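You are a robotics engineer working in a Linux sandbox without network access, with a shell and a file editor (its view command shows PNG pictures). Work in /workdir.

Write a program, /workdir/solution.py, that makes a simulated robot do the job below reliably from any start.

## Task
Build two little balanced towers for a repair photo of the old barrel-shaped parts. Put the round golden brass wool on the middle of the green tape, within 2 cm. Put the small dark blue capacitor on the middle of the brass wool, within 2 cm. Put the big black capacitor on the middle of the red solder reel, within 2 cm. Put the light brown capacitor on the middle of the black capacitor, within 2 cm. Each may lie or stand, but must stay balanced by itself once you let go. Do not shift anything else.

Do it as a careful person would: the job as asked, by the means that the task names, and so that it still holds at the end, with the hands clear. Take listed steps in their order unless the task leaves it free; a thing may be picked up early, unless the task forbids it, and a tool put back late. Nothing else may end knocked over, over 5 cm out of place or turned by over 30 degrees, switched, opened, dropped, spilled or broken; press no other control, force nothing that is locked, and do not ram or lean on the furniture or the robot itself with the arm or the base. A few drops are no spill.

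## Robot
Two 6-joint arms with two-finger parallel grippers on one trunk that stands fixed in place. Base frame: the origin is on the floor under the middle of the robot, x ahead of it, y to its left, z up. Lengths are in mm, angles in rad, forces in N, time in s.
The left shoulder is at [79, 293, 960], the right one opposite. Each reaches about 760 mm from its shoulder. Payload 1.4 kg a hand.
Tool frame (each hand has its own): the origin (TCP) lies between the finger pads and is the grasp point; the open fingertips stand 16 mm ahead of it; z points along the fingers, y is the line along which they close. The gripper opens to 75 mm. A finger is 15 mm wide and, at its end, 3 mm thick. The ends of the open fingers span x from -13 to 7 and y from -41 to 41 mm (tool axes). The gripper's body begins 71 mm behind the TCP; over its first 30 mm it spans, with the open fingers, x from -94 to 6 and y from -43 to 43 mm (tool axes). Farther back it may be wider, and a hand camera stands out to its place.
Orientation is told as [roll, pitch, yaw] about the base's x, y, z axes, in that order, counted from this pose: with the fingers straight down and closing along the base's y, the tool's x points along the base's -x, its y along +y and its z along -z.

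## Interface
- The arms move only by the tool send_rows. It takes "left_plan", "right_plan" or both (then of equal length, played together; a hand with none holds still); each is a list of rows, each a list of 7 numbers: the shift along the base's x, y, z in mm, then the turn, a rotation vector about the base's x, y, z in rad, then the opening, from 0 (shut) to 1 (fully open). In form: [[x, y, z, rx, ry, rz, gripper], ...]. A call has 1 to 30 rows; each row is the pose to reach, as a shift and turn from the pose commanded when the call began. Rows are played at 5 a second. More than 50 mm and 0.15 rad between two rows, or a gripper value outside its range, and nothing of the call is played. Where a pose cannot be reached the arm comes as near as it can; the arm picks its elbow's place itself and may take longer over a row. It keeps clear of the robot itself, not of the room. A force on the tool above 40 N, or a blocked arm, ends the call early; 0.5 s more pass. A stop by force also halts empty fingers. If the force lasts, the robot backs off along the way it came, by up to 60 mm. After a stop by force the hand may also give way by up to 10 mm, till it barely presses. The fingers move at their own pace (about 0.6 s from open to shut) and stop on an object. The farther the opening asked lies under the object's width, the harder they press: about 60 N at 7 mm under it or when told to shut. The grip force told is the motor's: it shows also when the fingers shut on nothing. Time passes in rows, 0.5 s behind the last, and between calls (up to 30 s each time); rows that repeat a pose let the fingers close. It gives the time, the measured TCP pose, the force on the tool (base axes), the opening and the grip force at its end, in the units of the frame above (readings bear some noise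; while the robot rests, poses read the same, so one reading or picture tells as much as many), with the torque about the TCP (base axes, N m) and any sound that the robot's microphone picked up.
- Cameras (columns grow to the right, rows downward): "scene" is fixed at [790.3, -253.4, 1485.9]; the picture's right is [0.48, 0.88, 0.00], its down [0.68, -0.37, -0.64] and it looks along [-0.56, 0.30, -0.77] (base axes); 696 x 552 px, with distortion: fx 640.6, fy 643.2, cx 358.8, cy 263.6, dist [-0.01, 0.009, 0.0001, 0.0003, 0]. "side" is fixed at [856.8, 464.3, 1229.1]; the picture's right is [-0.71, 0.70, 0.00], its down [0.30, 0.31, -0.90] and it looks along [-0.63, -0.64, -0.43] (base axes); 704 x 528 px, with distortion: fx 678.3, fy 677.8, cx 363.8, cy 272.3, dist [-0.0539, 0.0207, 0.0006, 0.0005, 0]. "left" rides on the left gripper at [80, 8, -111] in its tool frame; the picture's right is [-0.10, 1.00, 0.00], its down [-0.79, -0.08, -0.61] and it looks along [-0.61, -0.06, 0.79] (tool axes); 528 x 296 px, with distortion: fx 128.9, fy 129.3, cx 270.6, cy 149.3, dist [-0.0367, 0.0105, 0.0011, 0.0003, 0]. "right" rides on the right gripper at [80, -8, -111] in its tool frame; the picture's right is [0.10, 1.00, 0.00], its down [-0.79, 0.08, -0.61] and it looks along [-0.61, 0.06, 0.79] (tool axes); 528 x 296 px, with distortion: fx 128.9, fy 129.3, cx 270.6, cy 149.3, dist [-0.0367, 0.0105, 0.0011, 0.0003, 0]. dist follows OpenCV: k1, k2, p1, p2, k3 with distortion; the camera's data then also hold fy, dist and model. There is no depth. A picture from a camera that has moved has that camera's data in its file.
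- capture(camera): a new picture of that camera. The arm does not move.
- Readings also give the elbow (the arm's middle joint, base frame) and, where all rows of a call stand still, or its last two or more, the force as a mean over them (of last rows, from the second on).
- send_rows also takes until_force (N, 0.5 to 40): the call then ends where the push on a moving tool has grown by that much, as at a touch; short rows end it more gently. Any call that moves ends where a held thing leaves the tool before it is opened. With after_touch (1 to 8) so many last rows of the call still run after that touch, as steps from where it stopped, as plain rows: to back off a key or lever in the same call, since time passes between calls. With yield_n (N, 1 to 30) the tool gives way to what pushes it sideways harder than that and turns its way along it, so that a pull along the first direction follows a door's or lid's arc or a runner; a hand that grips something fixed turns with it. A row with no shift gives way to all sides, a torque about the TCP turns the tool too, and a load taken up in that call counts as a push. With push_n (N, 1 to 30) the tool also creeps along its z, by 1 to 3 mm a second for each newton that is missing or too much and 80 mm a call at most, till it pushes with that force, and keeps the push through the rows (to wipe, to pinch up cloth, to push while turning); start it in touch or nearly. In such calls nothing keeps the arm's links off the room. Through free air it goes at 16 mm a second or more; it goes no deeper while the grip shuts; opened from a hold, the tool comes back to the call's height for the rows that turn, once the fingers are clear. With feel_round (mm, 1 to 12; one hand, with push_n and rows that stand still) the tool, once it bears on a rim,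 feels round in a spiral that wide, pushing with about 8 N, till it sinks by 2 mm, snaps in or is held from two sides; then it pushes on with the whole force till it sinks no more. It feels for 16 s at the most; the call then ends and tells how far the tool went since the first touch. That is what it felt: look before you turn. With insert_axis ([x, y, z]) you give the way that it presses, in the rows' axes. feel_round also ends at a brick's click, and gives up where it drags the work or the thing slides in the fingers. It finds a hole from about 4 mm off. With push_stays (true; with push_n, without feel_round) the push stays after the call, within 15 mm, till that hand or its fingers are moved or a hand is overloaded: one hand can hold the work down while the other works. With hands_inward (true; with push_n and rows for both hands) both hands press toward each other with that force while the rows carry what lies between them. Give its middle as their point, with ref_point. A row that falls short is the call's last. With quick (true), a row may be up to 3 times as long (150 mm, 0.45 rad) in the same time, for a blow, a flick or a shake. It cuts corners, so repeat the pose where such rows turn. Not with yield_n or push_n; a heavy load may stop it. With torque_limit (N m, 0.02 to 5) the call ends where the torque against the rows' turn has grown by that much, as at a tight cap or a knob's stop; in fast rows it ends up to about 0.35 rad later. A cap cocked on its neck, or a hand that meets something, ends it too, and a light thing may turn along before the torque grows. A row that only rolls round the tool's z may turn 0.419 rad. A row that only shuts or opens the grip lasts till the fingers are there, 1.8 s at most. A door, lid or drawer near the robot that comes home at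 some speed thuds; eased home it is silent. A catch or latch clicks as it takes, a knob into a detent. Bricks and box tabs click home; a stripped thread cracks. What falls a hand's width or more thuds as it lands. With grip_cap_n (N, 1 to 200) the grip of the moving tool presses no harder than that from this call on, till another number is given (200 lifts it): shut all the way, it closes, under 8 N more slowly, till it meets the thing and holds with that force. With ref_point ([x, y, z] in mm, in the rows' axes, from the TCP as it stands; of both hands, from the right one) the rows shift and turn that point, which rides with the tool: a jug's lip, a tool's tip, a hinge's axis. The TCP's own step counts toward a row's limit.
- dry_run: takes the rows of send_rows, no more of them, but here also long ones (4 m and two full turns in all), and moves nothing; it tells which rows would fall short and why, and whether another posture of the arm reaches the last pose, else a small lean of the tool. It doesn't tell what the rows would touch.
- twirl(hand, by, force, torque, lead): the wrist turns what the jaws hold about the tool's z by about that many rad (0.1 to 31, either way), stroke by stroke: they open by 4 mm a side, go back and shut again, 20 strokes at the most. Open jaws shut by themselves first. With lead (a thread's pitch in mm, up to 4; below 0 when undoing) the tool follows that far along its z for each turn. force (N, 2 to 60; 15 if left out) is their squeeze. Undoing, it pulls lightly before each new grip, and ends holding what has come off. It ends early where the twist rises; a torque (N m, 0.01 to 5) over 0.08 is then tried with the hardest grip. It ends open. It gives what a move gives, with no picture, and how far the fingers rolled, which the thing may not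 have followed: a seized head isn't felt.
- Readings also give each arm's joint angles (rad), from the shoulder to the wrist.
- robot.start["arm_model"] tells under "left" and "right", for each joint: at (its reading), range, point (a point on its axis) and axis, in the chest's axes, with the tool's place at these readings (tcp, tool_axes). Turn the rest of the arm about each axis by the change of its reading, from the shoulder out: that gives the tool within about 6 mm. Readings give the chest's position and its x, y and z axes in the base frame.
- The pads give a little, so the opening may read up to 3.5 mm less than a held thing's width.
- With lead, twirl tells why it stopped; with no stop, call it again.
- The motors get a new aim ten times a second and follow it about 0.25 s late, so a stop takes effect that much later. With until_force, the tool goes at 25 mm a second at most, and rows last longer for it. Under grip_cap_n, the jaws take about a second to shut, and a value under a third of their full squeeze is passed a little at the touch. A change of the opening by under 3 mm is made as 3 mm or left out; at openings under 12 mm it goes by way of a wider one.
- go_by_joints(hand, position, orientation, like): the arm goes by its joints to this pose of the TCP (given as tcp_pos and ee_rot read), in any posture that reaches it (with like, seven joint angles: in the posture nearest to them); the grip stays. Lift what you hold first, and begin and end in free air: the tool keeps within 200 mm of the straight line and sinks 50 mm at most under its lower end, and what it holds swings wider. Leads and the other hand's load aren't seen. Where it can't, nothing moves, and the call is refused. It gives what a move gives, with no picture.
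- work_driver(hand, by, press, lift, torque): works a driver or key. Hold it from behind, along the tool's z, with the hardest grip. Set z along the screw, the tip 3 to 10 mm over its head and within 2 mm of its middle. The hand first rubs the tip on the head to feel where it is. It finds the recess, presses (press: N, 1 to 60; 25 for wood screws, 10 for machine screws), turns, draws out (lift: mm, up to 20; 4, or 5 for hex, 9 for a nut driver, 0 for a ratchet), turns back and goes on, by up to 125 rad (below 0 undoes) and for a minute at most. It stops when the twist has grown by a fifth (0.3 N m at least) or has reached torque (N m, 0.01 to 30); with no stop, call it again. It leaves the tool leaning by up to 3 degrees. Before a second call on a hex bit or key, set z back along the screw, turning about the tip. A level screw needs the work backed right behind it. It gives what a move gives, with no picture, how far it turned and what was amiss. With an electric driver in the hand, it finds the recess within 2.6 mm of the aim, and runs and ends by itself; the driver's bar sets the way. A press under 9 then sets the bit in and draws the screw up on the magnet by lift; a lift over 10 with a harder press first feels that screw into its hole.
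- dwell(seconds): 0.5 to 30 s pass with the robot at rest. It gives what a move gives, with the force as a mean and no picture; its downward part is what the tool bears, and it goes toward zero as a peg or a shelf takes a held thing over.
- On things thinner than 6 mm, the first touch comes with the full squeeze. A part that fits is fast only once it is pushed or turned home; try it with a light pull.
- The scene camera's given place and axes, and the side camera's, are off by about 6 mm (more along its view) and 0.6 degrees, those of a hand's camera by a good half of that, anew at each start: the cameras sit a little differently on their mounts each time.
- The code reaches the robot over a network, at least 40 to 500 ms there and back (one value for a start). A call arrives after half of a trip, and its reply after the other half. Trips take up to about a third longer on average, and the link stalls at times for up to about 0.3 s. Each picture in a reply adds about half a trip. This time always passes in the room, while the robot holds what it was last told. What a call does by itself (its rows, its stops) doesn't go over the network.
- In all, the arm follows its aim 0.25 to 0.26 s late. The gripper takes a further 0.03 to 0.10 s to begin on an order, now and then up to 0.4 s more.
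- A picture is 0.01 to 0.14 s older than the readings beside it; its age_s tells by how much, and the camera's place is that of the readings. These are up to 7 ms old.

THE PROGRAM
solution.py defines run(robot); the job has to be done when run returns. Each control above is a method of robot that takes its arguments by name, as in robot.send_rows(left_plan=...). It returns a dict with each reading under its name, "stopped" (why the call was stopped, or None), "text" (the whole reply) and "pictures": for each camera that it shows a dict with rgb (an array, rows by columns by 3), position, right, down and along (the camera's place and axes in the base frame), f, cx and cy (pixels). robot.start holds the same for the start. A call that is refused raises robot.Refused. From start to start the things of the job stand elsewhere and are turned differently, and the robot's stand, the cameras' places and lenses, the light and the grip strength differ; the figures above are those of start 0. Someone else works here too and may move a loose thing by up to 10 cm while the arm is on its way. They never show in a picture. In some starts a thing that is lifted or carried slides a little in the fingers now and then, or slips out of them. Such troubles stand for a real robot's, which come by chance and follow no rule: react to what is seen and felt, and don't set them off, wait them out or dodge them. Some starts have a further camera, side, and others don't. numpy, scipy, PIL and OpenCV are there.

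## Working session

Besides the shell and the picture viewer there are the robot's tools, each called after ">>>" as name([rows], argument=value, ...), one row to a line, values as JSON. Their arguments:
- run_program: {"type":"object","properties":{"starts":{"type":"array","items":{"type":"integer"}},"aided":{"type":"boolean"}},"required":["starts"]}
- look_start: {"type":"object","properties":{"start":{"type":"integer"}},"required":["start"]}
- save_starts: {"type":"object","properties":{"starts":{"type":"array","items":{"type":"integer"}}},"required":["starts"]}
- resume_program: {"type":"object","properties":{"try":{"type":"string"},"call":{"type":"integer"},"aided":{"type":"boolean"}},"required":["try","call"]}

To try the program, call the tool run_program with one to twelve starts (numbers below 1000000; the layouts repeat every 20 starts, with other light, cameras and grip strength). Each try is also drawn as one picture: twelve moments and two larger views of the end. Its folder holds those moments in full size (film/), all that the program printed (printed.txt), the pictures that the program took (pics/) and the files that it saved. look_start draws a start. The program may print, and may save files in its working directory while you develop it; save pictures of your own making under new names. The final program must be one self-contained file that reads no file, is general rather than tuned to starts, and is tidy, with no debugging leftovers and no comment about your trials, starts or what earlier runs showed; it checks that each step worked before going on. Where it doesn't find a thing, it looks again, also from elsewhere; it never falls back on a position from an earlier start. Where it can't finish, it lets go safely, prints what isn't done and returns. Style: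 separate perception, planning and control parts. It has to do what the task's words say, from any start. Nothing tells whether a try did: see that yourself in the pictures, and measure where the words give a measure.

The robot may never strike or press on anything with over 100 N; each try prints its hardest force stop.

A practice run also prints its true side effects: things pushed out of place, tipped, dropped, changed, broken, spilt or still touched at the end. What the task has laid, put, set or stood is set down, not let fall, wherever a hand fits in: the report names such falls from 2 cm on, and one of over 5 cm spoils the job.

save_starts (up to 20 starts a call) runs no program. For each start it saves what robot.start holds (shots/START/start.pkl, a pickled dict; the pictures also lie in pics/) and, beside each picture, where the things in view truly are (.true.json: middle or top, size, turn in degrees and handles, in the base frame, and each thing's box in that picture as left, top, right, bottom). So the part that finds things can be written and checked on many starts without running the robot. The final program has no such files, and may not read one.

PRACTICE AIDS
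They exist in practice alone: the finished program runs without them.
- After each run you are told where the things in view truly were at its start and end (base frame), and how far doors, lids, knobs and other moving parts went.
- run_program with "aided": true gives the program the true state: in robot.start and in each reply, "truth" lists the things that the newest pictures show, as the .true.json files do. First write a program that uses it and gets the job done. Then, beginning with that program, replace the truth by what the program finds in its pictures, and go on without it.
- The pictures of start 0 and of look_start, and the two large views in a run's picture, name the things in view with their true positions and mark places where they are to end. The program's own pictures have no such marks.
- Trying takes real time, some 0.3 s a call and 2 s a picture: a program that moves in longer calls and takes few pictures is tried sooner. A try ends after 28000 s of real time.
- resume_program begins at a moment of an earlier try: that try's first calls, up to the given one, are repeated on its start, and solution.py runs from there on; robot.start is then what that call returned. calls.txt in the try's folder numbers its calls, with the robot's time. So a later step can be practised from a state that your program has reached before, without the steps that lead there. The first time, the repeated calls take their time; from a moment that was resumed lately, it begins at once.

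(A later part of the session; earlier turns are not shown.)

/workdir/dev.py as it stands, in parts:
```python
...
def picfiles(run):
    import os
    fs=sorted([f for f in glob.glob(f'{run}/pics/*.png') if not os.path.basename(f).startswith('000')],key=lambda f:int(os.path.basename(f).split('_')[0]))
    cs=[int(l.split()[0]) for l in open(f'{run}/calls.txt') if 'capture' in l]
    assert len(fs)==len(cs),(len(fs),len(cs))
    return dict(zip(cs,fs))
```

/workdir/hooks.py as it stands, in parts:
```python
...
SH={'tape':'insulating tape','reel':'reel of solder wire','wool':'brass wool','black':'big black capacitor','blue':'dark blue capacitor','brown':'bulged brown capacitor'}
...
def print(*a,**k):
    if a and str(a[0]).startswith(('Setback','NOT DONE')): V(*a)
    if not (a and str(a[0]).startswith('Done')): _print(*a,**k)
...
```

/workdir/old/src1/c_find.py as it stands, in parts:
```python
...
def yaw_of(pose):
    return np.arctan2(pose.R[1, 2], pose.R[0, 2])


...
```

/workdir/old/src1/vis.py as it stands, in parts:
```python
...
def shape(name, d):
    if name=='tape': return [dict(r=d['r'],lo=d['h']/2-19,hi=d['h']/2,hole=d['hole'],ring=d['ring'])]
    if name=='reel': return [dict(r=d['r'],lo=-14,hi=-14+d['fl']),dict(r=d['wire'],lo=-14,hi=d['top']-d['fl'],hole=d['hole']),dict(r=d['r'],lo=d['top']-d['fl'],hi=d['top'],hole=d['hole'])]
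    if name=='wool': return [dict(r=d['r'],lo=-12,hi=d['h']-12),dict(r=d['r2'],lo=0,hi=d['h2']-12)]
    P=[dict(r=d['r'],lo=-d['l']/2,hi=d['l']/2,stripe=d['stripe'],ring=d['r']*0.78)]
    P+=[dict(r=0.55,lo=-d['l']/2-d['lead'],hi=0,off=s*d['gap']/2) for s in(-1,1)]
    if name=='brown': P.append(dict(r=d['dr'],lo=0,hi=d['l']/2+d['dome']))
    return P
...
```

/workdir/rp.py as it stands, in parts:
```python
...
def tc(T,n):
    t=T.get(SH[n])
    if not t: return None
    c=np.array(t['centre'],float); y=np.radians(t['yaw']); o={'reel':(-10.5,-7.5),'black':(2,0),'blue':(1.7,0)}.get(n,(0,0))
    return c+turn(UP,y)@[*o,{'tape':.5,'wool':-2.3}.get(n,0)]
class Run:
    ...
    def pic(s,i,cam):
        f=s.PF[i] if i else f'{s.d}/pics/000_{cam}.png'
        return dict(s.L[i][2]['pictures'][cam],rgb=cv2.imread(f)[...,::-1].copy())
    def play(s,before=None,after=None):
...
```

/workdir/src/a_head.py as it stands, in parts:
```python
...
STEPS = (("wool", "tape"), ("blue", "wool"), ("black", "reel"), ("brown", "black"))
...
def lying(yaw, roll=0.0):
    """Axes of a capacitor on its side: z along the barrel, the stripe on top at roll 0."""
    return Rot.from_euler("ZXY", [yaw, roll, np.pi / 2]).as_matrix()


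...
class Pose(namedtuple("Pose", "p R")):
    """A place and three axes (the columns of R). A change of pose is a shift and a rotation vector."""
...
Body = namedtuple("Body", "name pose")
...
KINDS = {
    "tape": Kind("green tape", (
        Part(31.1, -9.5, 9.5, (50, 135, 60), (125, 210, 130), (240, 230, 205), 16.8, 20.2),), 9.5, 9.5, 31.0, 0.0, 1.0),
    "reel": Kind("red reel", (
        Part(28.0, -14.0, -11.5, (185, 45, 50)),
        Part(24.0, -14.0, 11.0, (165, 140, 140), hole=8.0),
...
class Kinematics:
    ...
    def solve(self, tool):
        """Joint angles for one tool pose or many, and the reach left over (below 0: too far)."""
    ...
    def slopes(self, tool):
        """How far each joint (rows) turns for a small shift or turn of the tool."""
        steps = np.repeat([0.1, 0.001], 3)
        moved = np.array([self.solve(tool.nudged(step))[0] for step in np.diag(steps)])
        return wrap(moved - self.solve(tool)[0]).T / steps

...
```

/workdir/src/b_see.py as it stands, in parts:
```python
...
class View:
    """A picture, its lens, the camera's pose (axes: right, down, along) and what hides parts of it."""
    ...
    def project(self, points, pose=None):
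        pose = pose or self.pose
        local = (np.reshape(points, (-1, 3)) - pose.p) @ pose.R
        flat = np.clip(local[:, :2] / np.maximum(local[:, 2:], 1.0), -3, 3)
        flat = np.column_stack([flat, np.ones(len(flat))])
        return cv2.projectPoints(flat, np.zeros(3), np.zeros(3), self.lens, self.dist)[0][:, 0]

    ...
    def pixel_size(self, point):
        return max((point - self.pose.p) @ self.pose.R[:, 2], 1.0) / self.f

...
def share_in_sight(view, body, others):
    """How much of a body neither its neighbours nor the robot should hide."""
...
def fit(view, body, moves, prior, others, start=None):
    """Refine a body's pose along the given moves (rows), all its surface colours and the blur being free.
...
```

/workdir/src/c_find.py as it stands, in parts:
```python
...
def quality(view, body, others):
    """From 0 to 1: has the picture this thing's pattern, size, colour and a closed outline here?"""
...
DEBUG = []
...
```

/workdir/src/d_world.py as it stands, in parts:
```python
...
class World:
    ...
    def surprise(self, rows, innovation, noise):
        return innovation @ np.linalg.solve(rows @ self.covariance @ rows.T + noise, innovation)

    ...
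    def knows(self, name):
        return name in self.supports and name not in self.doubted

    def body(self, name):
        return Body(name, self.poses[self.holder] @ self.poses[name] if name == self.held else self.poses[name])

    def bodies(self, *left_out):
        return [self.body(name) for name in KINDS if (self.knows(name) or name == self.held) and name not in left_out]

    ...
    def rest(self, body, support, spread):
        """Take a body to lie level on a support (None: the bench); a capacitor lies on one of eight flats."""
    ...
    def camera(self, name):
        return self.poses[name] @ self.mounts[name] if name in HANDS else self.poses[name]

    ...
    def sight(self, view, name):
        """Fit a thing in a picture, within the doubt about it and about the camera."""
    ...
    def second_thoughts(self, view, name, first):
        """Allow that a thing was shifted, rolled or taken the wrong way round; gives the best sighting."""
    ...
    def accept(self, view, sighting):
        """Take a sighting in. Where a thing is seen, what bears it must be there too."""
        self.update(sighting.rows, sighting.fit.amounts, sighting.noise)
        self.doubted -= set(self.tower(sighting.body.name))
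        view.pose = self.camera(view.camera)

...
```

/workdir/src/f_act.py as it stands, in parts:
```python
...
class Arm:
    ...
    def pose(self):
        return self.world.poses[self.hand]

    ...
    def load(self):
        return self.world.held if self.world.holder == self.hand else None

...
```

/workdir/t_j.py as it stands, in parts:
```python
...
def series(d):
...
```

```bash
cd /workdir && cat > t_anchor.py <<'E'
from t_j import *
np.set_printoptions(precision=1,suppress=True,formatter={'float':'{:5.1f}'.format})
SLACK = np.array([0.0035, 0.012, 0.0085, 0.006, 0.006, 0.005])
A=[[] for _ in range(6)]; E=[]
for d in sorted(glob.glob('runs/01[34]_*')):
    L,EV=pickle.load(open(d+'/log.pkl','rb'))
    for s in series(d):
        rows=np.array(L[s['i']][1][s['h']+'_plan'])[:,:6]
        if np.linalg.norm(rows[-1,:3])<25: continue
        sl=s['K'].slopes(s['read']); way=sl@(rows[-1]-rows[max(len(rows)-4,0)])
        sure=np.abs(way)>2.5*SLACK
        for j in range(6):
            if sure[j]: A[j].append(s['lag'][j]*np.sign(way[j]))
        e=np.linalg.solve(sl,np.where(sure,np.sign(way)*SLACK-s['lag']/1e3,0)); E.append(np.append(e[:3],sure.sum()))
for j in range(6): print(j,len(A[j]),np.percentile(A[j],[5,25,50,75,95]))
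E=np.array(E); print(np.percentile(E,[5,25,50,75,95],axis=0))
E
OMP_NUM_THREADS=1 python3 t_anchor.py; grep -n -E "Setback|INJECT|recover|let go|laid|PLAN|SURVEY" runs/015_start20/verb.txt | cut -c1-190 | tail -n +7 | head -70
```

```text
0 201 [ -0.3   2.0   3.1   4.7   6.3]
1 253 [  3.9   9.7  12.0  14.4  18.7]
2 282 [ -3.8   4.3   8.6  13.1  19.6]
3 317 [ -2.3   2.1   4.9   8.6  14.4]
4 128 [ -3.7   2.3   5.1   7.4  10.3]
5 182 [ -2.0   1.7   5.1   6.9   9.6]
[[ -2.0  -1.4  -2.9   2.0]
 [ -1.1  -0.4  -1.1   3.0]
 [ -0.4   0.0  -0.2   4.0]
 [  0.2   0.5   0.6   5.0]
 [  1.5   1.7   2.7   6.0]]
31:SURVEY {'tape': '[ 2.8 -1.4 -1.7]', 'reel': '[ 2.7 -1.4 -1.7]', 'wool': '[ 1.6 -2.  -1.4]', 'brown': '[ 2.5 -2.8 -1.7]', 'black': '[ 0.3 -3.  -1.7]', 'blue': '[ 4.   0.6 -1.7]'} bench 778
32:PLAN wool tape ('right', 'cost 0.0 lean 15 head 30', 'tape') call 6
69:INJECT slip wool [ 468.3 -144.6  860.1] call 21
70:   let go wool  held [-7.3 -0.  10.1] call 21
71:Setback: the brass wool slipped out of the fingers.
83:   recover wool scene True [ 434.9 -120.5  791.1] None roll 83 true [ 433.  -119.   791.7]
85:SURVEY {'tape': '[ 2.  -1.6 -1. ]', 'reel': '[ 1.9 -1.8 -0.9]', 'wool': '[ 1.9 -1.5 -0.6]', 'brown': '[ 1.8 -3.6 -0.9]', 'black': '[ 0.1 -3.7 -0.9]', 'blue': '[ 3.5 -0.2 -0.9]'} bench 779
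86:PLAN wool tape ('right', 'cost 0.0 lean 15 head 10', 'tape') call 23
174:   let go wool est [ -3.8  -0.3 -13.3] true [-1.6 -1.5 -0.3] tilt 0 held [-1.4  0.   7.5] call 52
185:   laid wool est [-1.5 -3.   0.1] true [-1.6 -1.5 -0.3] tilt 0 roll -159 known True
197:SURVEY {'tape': '[ 0.5 -2.3 -1.3]', 'reel': '[ 0.6 -2.1 -1.3]', 'wool': '[ 1.1 -2.3 -1.1]', 'brown': '[ 1.1 -3.6 -1.2]', 'black': '[-0.8 -3.2 -1.2]', 'blue': '[ 2.8 -0.2 -1.4]'} bench 77
198:PLAN blue wool ('left', 'cost 2.2 lean 40 head -17', 'wool') call 57
211:Setback: the dark blue capacitor does not lie as it did.
223:SURVEY {'tape': '[ 0.5 -2.6 -1.3]', 'reel': '[ 0.6 -2.4 -1.3]', 'wool': '[ 1.1 -2.1 -1.2]', 'brown': '[ 1.1 -3.9 -1.2]', 'black': '[-0.8 -3.7 -1.2]', 'blue': '[ 2.7 -0.6 -1.5]'} bench 77
224:PLAN blue wool ('left', 'cost 2.2 lean 40 head -17', 'wool') call 62
271:INJECT slip blue [474.6 105.2 842.9] call 76
272:   let go blue  held [-0.5  0.  13.2] call 76
273:Setback: the dark blue capacitor slipped out of the fingers.
289:SURVEY {'tape': '[ 1.7 -5.  -1. ]', 'reel': '[ 1.7 -4.8 -1. ]', 'wool': '[ 2.2 -4.1 -0.9]', 'brown': '[ 2.1 -6.2 -0.7]', 'black': '[ 0.3 -6.6 -1. ]', 'blue': '[  8.6 -13.6  -1. ]'} bench
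291:PLAN blue wool ('left', 'cost 2.2 lean 45 head -18', 'wool') call 79
418:   let go blue est [ 0.3 -1.  -4.7] true [-51.   -1.5 -41.7] tilt 90 held [-0.2  0.  11.4] call 126
429:   laid blue est [10.6 18.3  0.1] true [-51.   -1.9 -41.7] tilt 90 roll 0 known True
445:   recover blue scene False
459:   recover blue side False
475:   recover blue scene False
489:   recover blue side False
503:   recover blue right False
517:   recover blue right False
531:   recover blue right False
544:   recover blue right False
559:   recover blue left False
567:   recover blue left False
581:   recover blue left False
590:   recover blue left False
593:SURVEY {'tape': '[-1.  -3.8 -0.4]', 'reel': '[-0.1 -3.8 -0.1]', 'wool': '[-5.4  1.9 -0.4]', 'brown': '[ 0.7 -5.8 -0.2]', 'black': '[-1.2 -5.6 -0.4]'} bench 779.6
595:PLAN black reel ('left', 'cost 1.4 lean 25 head 24', 'reel') call 156
648:INJECT slip black [491.  -24.8 869.3] call 173
649:   let go black  held [0.4 0.  7.1] call 173
650:Setback: the big black capacitor slipped out of the fingers.
664:   recover black scene False
666:   recover blue scene False
685:   recover black side True [498.4  40.8 790.6] None roll 45 true [486.6 -21.1 819. ]
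687:   recover blue side False
703:   recover blue scene False
717:   recover blue side False
732:   recover blue right False
747:   recover blue right False
761:   recover blue right False
774:   recover blue right False
790:   recover blue left False
798:   recover blue left False
813:   recover blue left False
822:   recover blue left False
825:SURVEY {'tape': '[-0.3 -3.  -0.7]', 'reel': '[ 0.3 -3.3 -0.4]', 'wool': '[-4.4  1.8 -0.9]', 'brown': '[ 0.5 -5.3 -0.5]', 'black': '[ 10.4  57.6 -28.7]'} bench 779.3
827:PLAN black reel ('left', 'cost 1.1 lean 25 head -28', 'reel') call 199
840:Setback: the big black capacitor does not lie as it did.
859:   recover black scene False
861:   recover blue scene False
880:   recover black side True [488.1 -18.3 818.2] reel roll 45 true [486.6 -21.1 819. ]
882:   recover blue side False
898:   recover blue scene False
912:   recover blue side False
927:   recover blue right False
942:   recover blue right False
956:   recover blue right False
969:   recover blue right False
985:   recover blue left False
993:   recover blue left False
1008:   recover blue left False
1017:   recover blue left False
```

```bash
cd /workdir && sed -n '198,212p;272,290p;418,445p' runs/015_start20/verb.txt | cut -c1-150; grep -c . runs/015_start20/calls.txt; sed -n 20,26p runs/015_start20/calls.txt | cut -c1-120; ls runs/015_start20/pics | head -20
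```

```text
PLAN blue wool ('left', 'cost 2.2 lean 40 head -17', 'wool') call 57
#57 l 12 [ 145.7 -290.  -156.6] [  5.7 -41.2 -49.4] -> [419.1 155.  846.2] F [1.6, 0.0, 3.2] w 34.5 
#58 capture left
      tape  sc 0.78 sur  0.2 nz  4.4 [-0.1 -0.4  5.9] [-0.8  0.4] sd [0.3 0.2 3.5]
      reel  sc 0.61 sur  1.9 nz 12.2 [ 1.1 -0.3 -0.2] [-3.9 -3.1] sd [0.2 0.2 2.5]
      wool  sc 0.76 sur  0.5 nz  9.4 [ 0.1  0.4 13.2] [0.4 9.5] sd [ 0.5  0.7 10.3]
      brown sc 0.73 sur  1.7 nz  8.7 [ -0.2  -0.5 -15.8] [ 4.  -0.4  0.6] sd [ 0.4  0.5 10.1]
      black sc 0.75 sur  1.4 nz  8.7 [-1.6  1.6 -2.1] [ 1.  -0.   3.7] sd [0.1 0.1 1.1]
      blue  sc 0.94 sur 11.3 nz  5.6 [-2.7  0.5 -8. ] [-1.1 -0.2  0.9] sd [0.2 0.2 3.1]
      blue  sc 0.93 sur  0.6 nz  5.6 [-2.7  0.5 -6. ] [-1.3  0.6 -0.4] sd [0.2 0.2 2.7]
      blue  sc 0.72 sur  3.7 nz 10.1 [3.6 4.1 9.5] [10.8  2.2 -0.4] sd [ 0.4  0.5 10.4]
      blue  sc 0.87 sur  8.0 nz  9.9 [-7.   3.3 35.6] [  1.    1.7 -10.4] sd [ 0.4  0.6 10.2]
      blue  sc 0.81 sur  0.8 nz  7.5 [-3.1  1.3  6.9] [-2.3 -1.3 -2.8] sd [0.4 0.2 4.3]
Setback: the dark blue capacitor does not lie as it did.
#59 l 5 [ 5.1 -2.1 40.3] [-0.6 -1.4 -0. ] -> [420.1 153.8 877.5] F [-1.2, 1.0, -2.6] w 34.5 
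   let go blue  held [-0.5  0.  13.2] call 76
Setback: the dark blue capacitor slipped out of the fingers.
#76 l 5 [ 2.9 -1.4 37.3] [-0.4 -0.7 -0. ] -> [475.5 105.2 868.8] F [0.0, -0.1, -2.3] w 33.6 
      asked [ 0.  0. 30.] miss [ 0.8  0.3 -4.1] deg [0.2 0.4 0. ] push -4.0
#77 l 14 [-202.6  338.3  129.1] [-4.5 42.3 53.9] -> [ 272.6  440.2 1001.9] F [-0.6, -1.8, -2.7] w 33.6 
#78 capture scene
      tape  sc 0.88 sur  0.2 nz 17.3 [-0.1 -0.  -5.5] [-0.3  0.7] sd [0.1 0.1 0.6]
      reel  sc 0.62 sur  0.9 nz 25.3 [-0.1 -0.1  8.5] [-2.5  1.1] sd [0.1 0.1 1.7]
      wool  sc 0.74 sur  2.1 nz 37.2 [0.4 1.3 4.8] [ 1.9 -2.4] sd [0.2 0.2 1.4]
      brown sc 0.85 sur  1.6 nz 14.9 [ 0.  -0.1 12.7] [-0.8  4.4  5.8] sd [0.1 0.1 2.1]
      black sc 0.80 sur  0.2 nz 11.9 [ 0.  -0.1 10.6] [ 0.6  1.6 -0.8] sd [0.1 0.1 2.6]
      blue  sc 0.03 sur  0.9 nz  6.2 [ 0.8  1.7 16.7] [-6.   1.7 -1.9] sd [ 0.7  0.7 28.9]
      blue  sc 0.07 sur  1.7 nz  6.5 [ 6.1  3.3 -4.5] [-4.4 -1.5 -3.7] sd [ 0.7  0.7 22.4]
      blue  sc 0.13 sur  4.7 nz  6.3 [3.  6.2 6.4] [ -9.2 -15.1   7.4] sd [0.5 0.3 5.9]
      blue  sc 0.68 sur 29.1 nz 37.3 [26.5 14.4 51.7] [0.  8.6 2. ] sd [ 0.9  0.8 18.6]
      blue  sc 0.05 sur  1.3 nz  6.5 [4.1 3.4 0.3] [-8.1  2.7 -0.4] sd [ 0.5  0.6 18.2]
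   seen ['black', 'blue', 'brown', 'reel', 'tape', 'wool'] 
SURVEY {'tape': '[ 1.7 -5.  -1. ]', 'reel': '[ 1.7 -4.8 -1. ]', 'wool': '[ 2.2 -4.1 -0.9]', 'brown': '[ 2.1 -6.2 -0.7]', 'black': '[ 0.3 -6.6 -1. ]', 
  after survey {'blue': (None, True, '[459.4 140.5 788. ]', 0, 'err 16')}
   let go blue est [ 0.3 -1.  -4.7] true [-51.   -1.5 -41.7] tilt 90 held [-0.2  0.  11.4] call 126
#126 l 5 [ 4.  -4.1 54. ] [-1.2 -1.1  0. ] -> [ 490.5 -144.6  873.8] F [4.1, -3.5, -3.0] w 34.5 
      asked [ 0.  0. 38.] miss [ 1.7 -0.1 -8.5] deg [ 0.5  0.4 -0. ] push -3.9
#127 capture left
      tape  sc 0.33 sur  7.0 nz 25.1 [-1.1  2.2  2.3] [-2.2  3.9] sd [0.3 0.4 1. ]
      wool  sc 0.67 sur  6.6 nz 14.0 [-0.5  3.1 13.4] [-3.3 -0.7] sd [0.2 0.3 1.2]
      blue  sc 0.01 sur 20.6 nz  9.3 [-2.5  7.7 17.3] [ 0.6 -1.9  3.4] sd [ 1.4  1.  10.3]
      blue  sc 0.83 sur 29.3 nz  7.9 [22.4  3.8 21.9] [-37.1  11.2  16.9] sd [0.9 0.4 6.2]
      blue  sc -0.00 sur 11.4 nz  6.5 [-1.1  8.6 28.7] [-6.1 -4.7  1. ] sd [ 0.9  0.9 10.3]
      blue  sc 0.93 sur 22.3 nz  7.9 [18.6  5.2  1.5] [-19.5  24.8  -8.3] sd [0.9 0.6 6.8]
      blue  sc 0.86 sur 21.3 nz  7.5 [21.9  2.9  6.6] [-33.1  -6.8  -6.8] sd [1.  0.4 5.9]
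   laid blue est [10.6 18.3  0.1] true [-51.   -1.9 -41.7] tilt 90 roll 0 known True
#128 l 1 [ 0.  0. 12.] [0. 0. 0.] -> [ 490.9 -144.9  887.5] F [6.7, -5.1, -2.3] w 34.5 
#129 l 20 [-165.5  575.8  106.7] [ 8.7 40.5 73. ] -> [ 330.  431. 1007.] F [6.1, 4.0, 3.0] w 34.5 
#130 l 2 [-55.7  16.5  13.1] [-2.4  4.1  9.3] -> [ 274.6  445.6 1020.1] F [4.9, 4.2, 3.6] w 34.5 
#131 capture scene
      tape  sc 0.79 sur  5.9 nz 33.0 [ 0.6  0.2 -3.1] [1.6 2.2] sd [0.2 0.2 0.8]
      reel  sc 0.62 sur  0.9 nz 25.5 [-0.1 -0.1  9.4] [-2.5  1. ] sd [0.1 0.1 1.5]
      wool  sc 0.68 sur  7.5 nz 39.6 [-2.6  0.2  4. ] [ 0.3 -3.5] sd [0.2 0.3 1.4]
      brown sc 0.85 sur  1.6 nz 15.1 [ 0.1 -0.1 13. ] [-1.2  3.9  5.7] sd [0.1 0.1 2.2]
      black sc 0.80 sur  0.2 nz 11.9 [-0.1 -0.   8.8] [ 0.3  1.4 -1.1] sd [0.1 0.1 2.6]
      blue  sc 0.03 sur  8.2 nz 39.9 [6.  2.8 8.2] [ 2.3 -5.  -4.5] sd [ 0.7  0.6 12.2]
      blue  sc 0.02 sur  4.0 nz 41.2 [ 5.8  3.3 30.7] [ -5.1  -0.2 -12.1] sd [ 0.8  0.6 22.9]
      blue  sc 0.04 sur 11.4 nz 23.8 [-4.8 -8.3 14.3] [22.2 30.  -4.8] sd [0.9 0.7 3.2]
      blue  sc 0.02 sur  6.4 nz 35.3 [ 7.   6.8 15.9] [ -0.3  -6.1 -16.2] sd [0.9 0.6 2.9]
      blue  sc 0.08 sur 12.4 nz 27.9 [-12.1  13.2  -9.2] [ 4.4 -0.7 13.9] sd [ 0.7  0.8 39.1]
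   search blue [(0.16, '[ 461.3 -114.3  787.6]', None), (0.03, '[474.5 -65.2 787.6]', None), (0.01, '[499.1 -43.9 815.6]', 'reel'), (0.0, '[488.  -74.
   recover blue scene False
377
20 49.0 s send_rows
21 53.6 s send_rows
22 56.6 s send_rows
23 56.6 s capture
24 63.5 s send_rows
25 63.5 s capture
26 65.6 s send_rows
000_left.json
000_left.png
000_right.json
000_right.png
000_scene.json
000_scene.png
000_side.json
000_side.png
003_left.json
003_left.png
005_right.json
005_right.png
006_scene.json
006_scene.png
008_right.json
008_right.png
012_right.json
012_right.png
014_right.json
014_right.png
```

```bash
cd /workdir && cat > t_false.py <<'E'
import sys,copy
from rp import *
import c_find
OUT=[]
def probe(R,w,v,i,tag):
    T=R.T[i]
    for n,sup in STEPS:
        if not w.knows(sup) or n==w.held or sup==w.held or tc(T,n) is None: continue
        if sup in('wool','black') and not w.supports[sup]: continue
        d=tc(T,n)-tc(T,sup); true=np.hypot(*d[:2])<15 and d[2]>10
        if true and not w.knows(n): continue
        for trial in range(1 if true or not KINDS[n].length else 2):
            u=copy.copy(w); u.poses=dict(w.poses); u.covariance=w.covariance.copy(); u.supports=dict(w.supports); u.doubted=set(w.doubted)
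            p=u.poses[sup]
            if true: b=u.body(n)
            else: b=Body(n,Pose(p.p,lying(yaw_of(p)+trial*np.pi if sup=='black' else np.random.rand()*6) if KINDS[n].length else np.eye(3)))
            if not true and any(s==n for s in u.supports.values()): continue
            u.rest(b,sup,3.0); u.doubted.add(n); v.pose=u.camera(v.camera)
            if share_in_sight(v,u.body(n),u.bodies(n))<.35 or v.pixel_size(u.body(n).pose.p)>KINDS[n].radius/3.5: continue
            s=u.second_thoughts(v,n,u.sight(v,n))
            if s:
                sur=u.surprise(s.rows,s.fit.amounts,s.noise); u.accept(v,s); c_find.DEBUG.clear()
                q=quality(v,u.body(n),u.bodies(n)); dbg=c_find.DEBUG[-1] if c_find.DEBUG else (0,)*6
                OUT.append((R.d,i,tag,n,true,s.fit.score,sur,q,*dbg))
            else: OUT.append((R.d,i,tag,n,true,0,0,0,*(0,)*6))
    v.pose=w.camera(v.camera)
for d in sys.argv[2:]:
    R=Run(d); st={'lg':False}
    def after(R,w,v,e,r):
        if e[0]=='let_go': st['lg']=True
        if e[0]=='observe' and not w.held:
            if v.camera in('scene','side'): probe(R,w,v,e[2],v.camera)
            elif st['lg']: probe(R,w,v,e[2],'hand')
            st['lg']=False
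    R.play(after=after)
pickle.dump(OUT,open(sys.argv[1],'wb'))
E
export OMP_NUM_THREADS=1; (timeout 560 python3 t_false.py f1.pkl runs/013_* runs/014_start2 runs/014_start19 > o1.txt 2>&1 &) ; timeout 560 python3 t_false.py f2.pkl runs/014_start1[4-8] > o2.txt 2>&1; sleep 20; tail -3 o1.txt o2.txt; ls f?.pkl
```

```text
f2.pkltail: option used in invalid context -- 3
```

```bash
cd /workdir && sleep 30; cat o1.txt o2.txt; ls f?.pkl; cat > t_fs2.py <<'E'
import pickle,numpy as np,sys
np.set_printoptions(precision=2,suppress=True,linewidth=200)
O=sum([pickle.load(open(f,'rb')) for f in sys.argv[1:]],[])
for n in('wool','blue','black','brown'):
  for tag in('scene','side','hand'):
    for t in(True,False):
        A=np.array([o[5:] for o in O if o[2]==tag and o[3]==n and o[4]==t])
        if not len(A): continue
        B=A[A[:,0]>0]; print(n,tag,t,len(A),'seen',len(B),*(['score',np.percentile(B[:,0],[0,10,50,100]),'sur',np.percentile(B[:,1],[50,90,100]),'q',np.percentile(B[:,2],[0,10,50,100])] if len(B) else []))
E
python3 t_fs2.py f1.pkl f2.pkl
```

```text
f1.pkl
f2.pkl
wool scene True 44 seen 41 score [0.52 0.56 0.66 0.79] sur [0.18 0.61 0.81] q [0.49 0.52 0.62 0.77]
wool scene False 14 seen 0
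wool hand True 41 seen 41 score [0.38 0.51 0.68 0.82] sur [0.2  0.51 0.94] q [0.18 0.34 0.45 0.71]
blue scene True 33 seen 33 score [0.75 0.8  0.83 0.9 ] sur [0.22 0.8  1.48] q [0.35 0.36 0.69 0.84]
blue scene False 22 seen 0
blue hand True 30 seen 30 score [0.37 0.52 0.62 0.9 ] sur [0.35 2.34 6.2 ] q [0.   0.28 0.46 0.67]
blue hand False 20 seen 2 score [0.35 0.36 0.36 0.37] sur [11.75 12.83 13.09] q [0.01 0.01 0.01 0.01]
black scene True 22 seen 22 score [0.46 0.6  0.7  0.85] sur [0.81 2.97 3.69] q [0.   0.   0.05 0.42]
black scene False 70 seen 7 score [0.36 0.36 0.37 0.9 ] sur [ 6.69 13.13 16.51] q [0.   0.   0.   0.72]
black hand True 22 seen 18 score [0.48 0.58 0.79 0.9 ] sur [0.25 0.68 1.63] q [0.   0.06 0.29 0.7 ]
black hand False 40 seen 0
brown scene True 11 seen 11 score [0.76 0.78 0.86 0.91] sur [0.66 0.98 1.03] q [0.39 0.48 0.75 0.89]
brown scene False 22 seen 1 score [0.35 0.35 0.35 0.35] sur [6.64 6.64 6.64] q [0. 0. 0. 0.]
brown hand True 10 seen 9 score [0.57 0.59 0.68 0.81] sur [0.43 1.59 2.16] q [0.15 0.15 0.47 0.63]
brown hand False 22 seen 5 score [0.39 0.4  0.49 0.66] sur [ 9.4  20.93 24.65] q [0.   0.   0.01 0.11]
```

```bash
cd /workdir && python3 - <<'E'
import pickle,numpy as np
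np.set_printoptions(precision=2,suppress=True,linewidth=200)
O=sum([pickle.load(open(f,'rb')) for f in ('f1.pkl','f2.pkl')],[])
print('score sur q | score size r b bright outline')
for o in O:
    if o[4] and o[5]>0 and o[7]<0.2: print(o[0][5:],o[1],o[2],o[3],np.array(o[5:]))
for o in O:
    if not o[4] and o[5]>0: print('F',o[0][5:],o[1],o[2],o[3],np.array(o[5:]))
E
grep -n "let go brown" runs/015_start20/verb.txt | tail -1; tail -42 runs/015_start20/verb.txt | grep -E "brown|capture" | cut -c1-120
```

```text
score sur q | score size r b bright outline
013_start10 98 hand black [0.52 0.02 0.15 0.45 0.05 1.36 0.15 0.   2.26]
013_start10 101 scene black [ 0.69  3.02  0.16  0.74 -0.7   1.6   0.1   0.    3.86]
013_start10 135 scene black [ 0.62  3.69  0.02  0.77 -0.04  2.64 -0.2   0.    3.24]
013_start11 134 scene black [ 0.59  0.33  0.    0.58 -0.06  4.34  0.05  0.    4.23]
013_start12 124 hand black [0.61 0.68 0.02 0.6  0.35 2.36 0.14 0.76 1.74]
013_start12 126 scene black [ 0.7   0.8   0.    0.64 -0.06  3.4  -0.01  0.    2.82]
013_start13 62 hand blue [0.37 0.09 0.   0.22 0.09 4.52 1.31 0.   1.78]
013_start13 97 scene black [ 0.71  1.4   0.11  0.73 -0.38  1.93  0.07  0.    2.94]
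013_start13 126 scene black [ 0.46  0.81  0.    0.61 -0.12  3.27 -0.11  0.    1.25]
014_start2 118 scene black [ 0.7   1.6   0.08  0.67 -0.49  1.86  0.2   0.    1.94]
014_start2 147 scene black [ 0.6   0.67  0.    0.66 -0.21  3.04  0.36  0.    1.5 ]
014_start19 100 hand black [ 0.81  0.2   0.08  0.78 -0.04  1.92  0.45  0.35  2.02]
014_start19 102 scene black [ 0.65  0.6   0.13  0.67 -0.16  1.8   0.28  0.    4.36]
014_start19 130 hand brown [ 0.63  0.24  0.15  0.32  0.15  0.1  -0.08  0.    2.69]
014_start19 132 scene black [ 0.64  3.19  0.    0.69 -0.66  3.45  0.24  0.    1.85]
014_start14 124 hand brown [ 0.57  0.27  0.19  0.33  0.01  0.13 -0.32  0.    3.34]
014_start14 126 scene black [ 0.63  0.27  0.01  0.61 -0.1   2.84 -0.02  0.    3.59]
014_start15 100 scene black [ 0.72  1.13  0.11  0.76 -0.13  1.96  0.32  0.    2.9 ]
014_start15 131 hand black [0.6  0.28 0.09 0.65 0.02 2.   0.21 0.   2.94]
014_start15 133 scene black [0.81 2.51 0.   0.83 0.02 3.19 0.07 0.   1.91]
014_start16 110 scene black [ 0.69  0.85  0.17  0.77 -0.01  1.72  0.16  0.    4.66]
014_start16 143 scene black [ 0.67  1.06  0.01  0.78 -0.04  3.04  0.46  0.    1.89]
014_start17 34 hand wool [ 0.38  0.19  0.18  0.23 -0.02  0.63 -0.15  0.    4.09]
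014_start17 128 hand brown [0.59 1.45 0.15 0.44 0.59 0.12 0.56 0.   2.7 ]
014_start17 131 scene black [ 0.6   0.27  0.    0.54 -0.03  6.27  0.14  0.    5.06]
014_start18 97 hand blue [ 0.55  1.58  0.09  0.51 -1.68 -0.01 -0.75  0.    3.22]
014_start18 124 hand black [0.48 0.69 0.   0.55 0.21 3.65 0.11 0.45 1.78]
014_start18 126 scene black [ 0.76  0.65  0.    0.74 -0.11  5.41 -0.5   0.    3.88]
F 013_start10 5 scene black [ 0.9  16.51  0.72  0.84  0.39  0.38 -0.08  0.    9.01]
F 013_start10 98 hand brown [ 0.39  9.4   0.01  0.34  1.78 -0.4   1.45  0.    1.46]
F 013_start10 98 hand brown [ 0.49  8.73  0.01  0.42  1.69 -0.37  1.45  0.    1.83]
F 013_start13 34 scene black [0.36 4.33 0.   0.17 0.3  4.86 0.21 0.   2.84]
F 013_start13 64 scene black [0.44 7.35 0.   0.14 0.31 4.97 0.23 0.   2.16]
F 013_start13 64 scene black [0.37 6.69 0.   0.19 0.3  4.59 0.24 0.   2.98]
F 013_start13 94 hand brown [ 0.41  9.1   0.11  0.39  0.24 -0.4   0.68  0.    2.21]
F 014_start2 19 scene black [0.39 5.34 0.   0.24 0.26 5.2  0.44 0.   2.66]
F 014_start2 50 scene black [0.36 4.79 0.   0.18 0.23 5.1  0.34 0.   3.36]
F 014_start2 50 scene black [ 0.37 10.88  0.    0.19  0.24  4.72  0.32  0.    3.  ]
F 014_start14 95 hand brown [ 0.66 15.34  0.    0.45  6.13 -0.36  1.18  0.    1.23]
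F 014_start14 95 hand brown [ 0.65 24.65  0.    0.45  5.42 -0.34  1.17  0.    1.54]
F 014_start16 41 hand blue [ 0.37 13.09  0.01  0.2   0.56  0.56 -2.01  0.    1.78]
F 014_start16 41 hand blue [ 0.35 10.41  0.01  0.17 -0.6   1.   -1.84  0.    1.55]
F 014_start17 101 scene brown [ 0.35  6.64  0.    0.01  0.31 -0.35  1.17  0.    1.3 ]
1548:   let go brown est [1.6 0.1 4.4] true [-2.5 11.4 -4. ] tilt 45 held [ 2.3  0.  10.8] call 370
#368 capture left
   let go brown est [1.6 0.1 4.4] true [-2.5 11.4 -4. ] tilt 45 held [ 2.3  0.  10.8] call 370
#371 capture left
      brown sc 0.02 sur 10.9 nz 23.4 [-3.7 -5.9  6.1] [ 0.  -1.3  1.6] sd [0.3 0.3 1.5]
      brown sc 0.05 sur 13.2 nz 11.7 [ -5.3 -11.4  -5. ] [ 1.1 -8.5  7.5] sd [0.3 0.2 3.3]
      brown sc 0.01 sur 11.3 nz 11.9 [  0.  -11.    0.6] [ 4.4 -5.7  4.2] sd [0.2 0.2 2. ]
      brown sc 0.08 sur 14.9 nz 12.6 [ -6.9 -10.9   5.5] [-1.9 -5.  -6.6] sd [0.3 0.2 2.5]
      brown sc 0.27 sur 11.1 nz  6.3 [ -4.3 -12.7 -18.3] [ 0.6  0.2 -1. ] sd [0.1 0.1 0.7]
   laid brown est [1.6 0.1 0.4] true [-21.8  43.6 -42. ] tilt 90 roll 0 known False
#373 capture scene
      brown sc 0.47 sur  8.6 nz 29.0 [ 3.8  5.5 13.8] [-3.2  0.6 -9. ] sd [0.3 0.5 0.8]
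      brown sc 0.51 sur  5.9 nz 27.2 [ 9.   5.7 14.9] [-0.1 -4.3 -7.1] sd [0.4 0.4 0.7]
      brown sc 0.53 sur  2.7 nz 29.8 [ 3.9  5.4 14.2] [-2.1 -3.1  3.4] sd [0.3 0.5 0.8]
      brown sc 0.42 sur  2.4 nz 28.0 [ 4.4  4.7 11.8] [-0.2 -1.3 -4.1] sd [0.2 0.3 1.6]
      brown sc 0.45 sur  4.2 nz 26.8 [ 8.5  5.  14.7] [-0.4  2.1  2.7] sd [0.2 0.3 0.8]
   seen ['black', 'blue', 'brown', 'reel', 'tape', 'wool'] 
SURVEY {'tape': '[ 0.1 -2.5 -2.1]', 'reel': '[ 0.  -3.1 -1.6]', 'wool': '[-2.6  0.6 -2.5]', 'brown': '[-10.  -40.6  39.6
  after survey {'brown': ('black', True, '[516.  16. 797.]', 90, 'err 58'), 'blue': (None, True, '[ 469.3 -116.7  794. ]
```

```bash
cd /workdir && python3 - <<'E'
import re
s=open('dev.py').read()
s=s.replace("""    cs=[int(l.split()[0]) for l in open(f'{run}/calls.txt') if 'capture' in l]
""","""    cs=[i for i,e in enumerate(pickle.load(open(f'{run}/log.pkl','rb'))[0]) if e[0]=='capture']
""")
open('dev.py','w').write(s)
E
cat crop.py; cat > t_tmp.py <<'E'
from rp import *
import c_find
np.set_printoptions(precision=2)
R=Run('runs/015_start20')
def after(R,w,v,e,r):
    if e[0]=='recognises': print(e[2],e[1],r,np.array(c_find.DEBUG[-1]))
    if e[2]>70: raise SystemExit
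R.play(after=after)
E
OMP_NUM_THREADS=1 python3 t_tmp.py; grep -E "capture scene" runs/015_start20/verb.txt | tr '\n' ' '
```

```text
import sys,cv2,glob,numpy as np
from dev import picfiles
run=sys.argv[1]; ims=[]; PF=picfiles(run)
for c in sys.argv[2:]:
    f=PF[int(c)]; im=cv2.imread(f)
    im=im[60:240,170:370]; im=(255*(im/255.)**0.7).astype(np.uint8)
    im=cv2.resize(im,None,fx=2.4,fy=2.4,interpolation=cv2.INTER_CUBIC); cv2.putText(im,c,(5,20),0,0.7,(0,255,255),2); ims.append(im)
while len(ims)%3: ims.append(ims[0]*0)
cv2.imwrite('v/m.png',np.vstack([np.hstack(ims[i:i+3]) for i in range(0,len(ims),3)]))
7 ['right', 'wool'] True [ 0.81 -0.05 -0.11  0.21  0.    4.69]
24 ['right', 'wool'] True [ 0.3   1.7  -0.94  2.25  0.    0.99]
58 ['left', 'blue'] False [ 0.78 -0.61  0.21 -1.02  1.03  3.32]
63 ['left', 'blue'] True [ 0.78 -0.61  0.21 -1.02  1.03  3.32]
#5 capture scene #22 capture scene #56 capture scene #61 capture scene #78 capture scene #131 capture scene #135 capture scene #174 capture scene #178 capture scene #202 capture scene #206 capture scene #264 capture scene #268 capture scene #291 capture scene #297 capture scene #302 capture scene #307 capture scene #325 capture scene #373 capture scene 
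```

```bash
cd /workdir && cat > t_tmp.py <<'E'
from rp import *
R=Run('runs/015_start20'); ims=[]
for i,cam in ((373,'scene'),(307,'scene'),(136,'side'),(371,'left')):
    if i not in R.PF: print('no',i); continue
    v=View(cam,R.pic(i,cam))
    for n in('blue','brown','black'):
        c=np.array(R.T[i][SH[n]]['centre']); u=v.project(c)[0].astype(int); print(i,n,c,R.T[i][SH[n]]['tilt'],R.T[i][SH[n]]['foot_top_z'])
        im=cv2.copyMakeBorder(v.rgb,60,60,60,60,0)[u[1]+30:u[1]+90,u[0]+30:u[0]+90]
        if im.shape[:2]!=(60,60): im=np.zeros((60,60,3))
        ims.append(cv2.resize(im.astype(np.uint8),(240,240),interpolation=cv2.INTER_CUBIC))
while len(ims)%6: ims.append(ims[0]*0)
cv2.imwrite('v/m.png',np.vstack([np.hstack(ims[i:i+6]) for i in range(0,len(ims),6)])[...,::-1])
E
OMP_NUM_THREADS=1 python3 t_tmp.py
```

```text
373 blue [ 471. -117.  794.] 90 [780.0, 808.0]
373 brown [516.  16. 797.] 90 [780.0, 813.0]
373 black [503. -30. 819.] 0 [808.0, 830.0]
307 blue [ 471. -117.  794.] 90 [780.0, 808.0]
307 brown [514. 119. 789.] 0 [780.0, 798.0]
307 black [504. -30. 819.] 0 [808.0, 830.0]
136 blue [ 471. -117.  794.] 90 [780.0, 808.0]
136 brown [514. 119. 789.] 0 [780.0, 798.0]
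136 black [396.  77. 791.] 0 [780.0, 802.0]
371 blue [ 471. -117.  794.] 90 [780.0, 808.0]
371 brown [516.  16. 797.] 90 [780.0, 813.0]
371 black [503. -30. 819.] 0 [808.0, 830.0]
```

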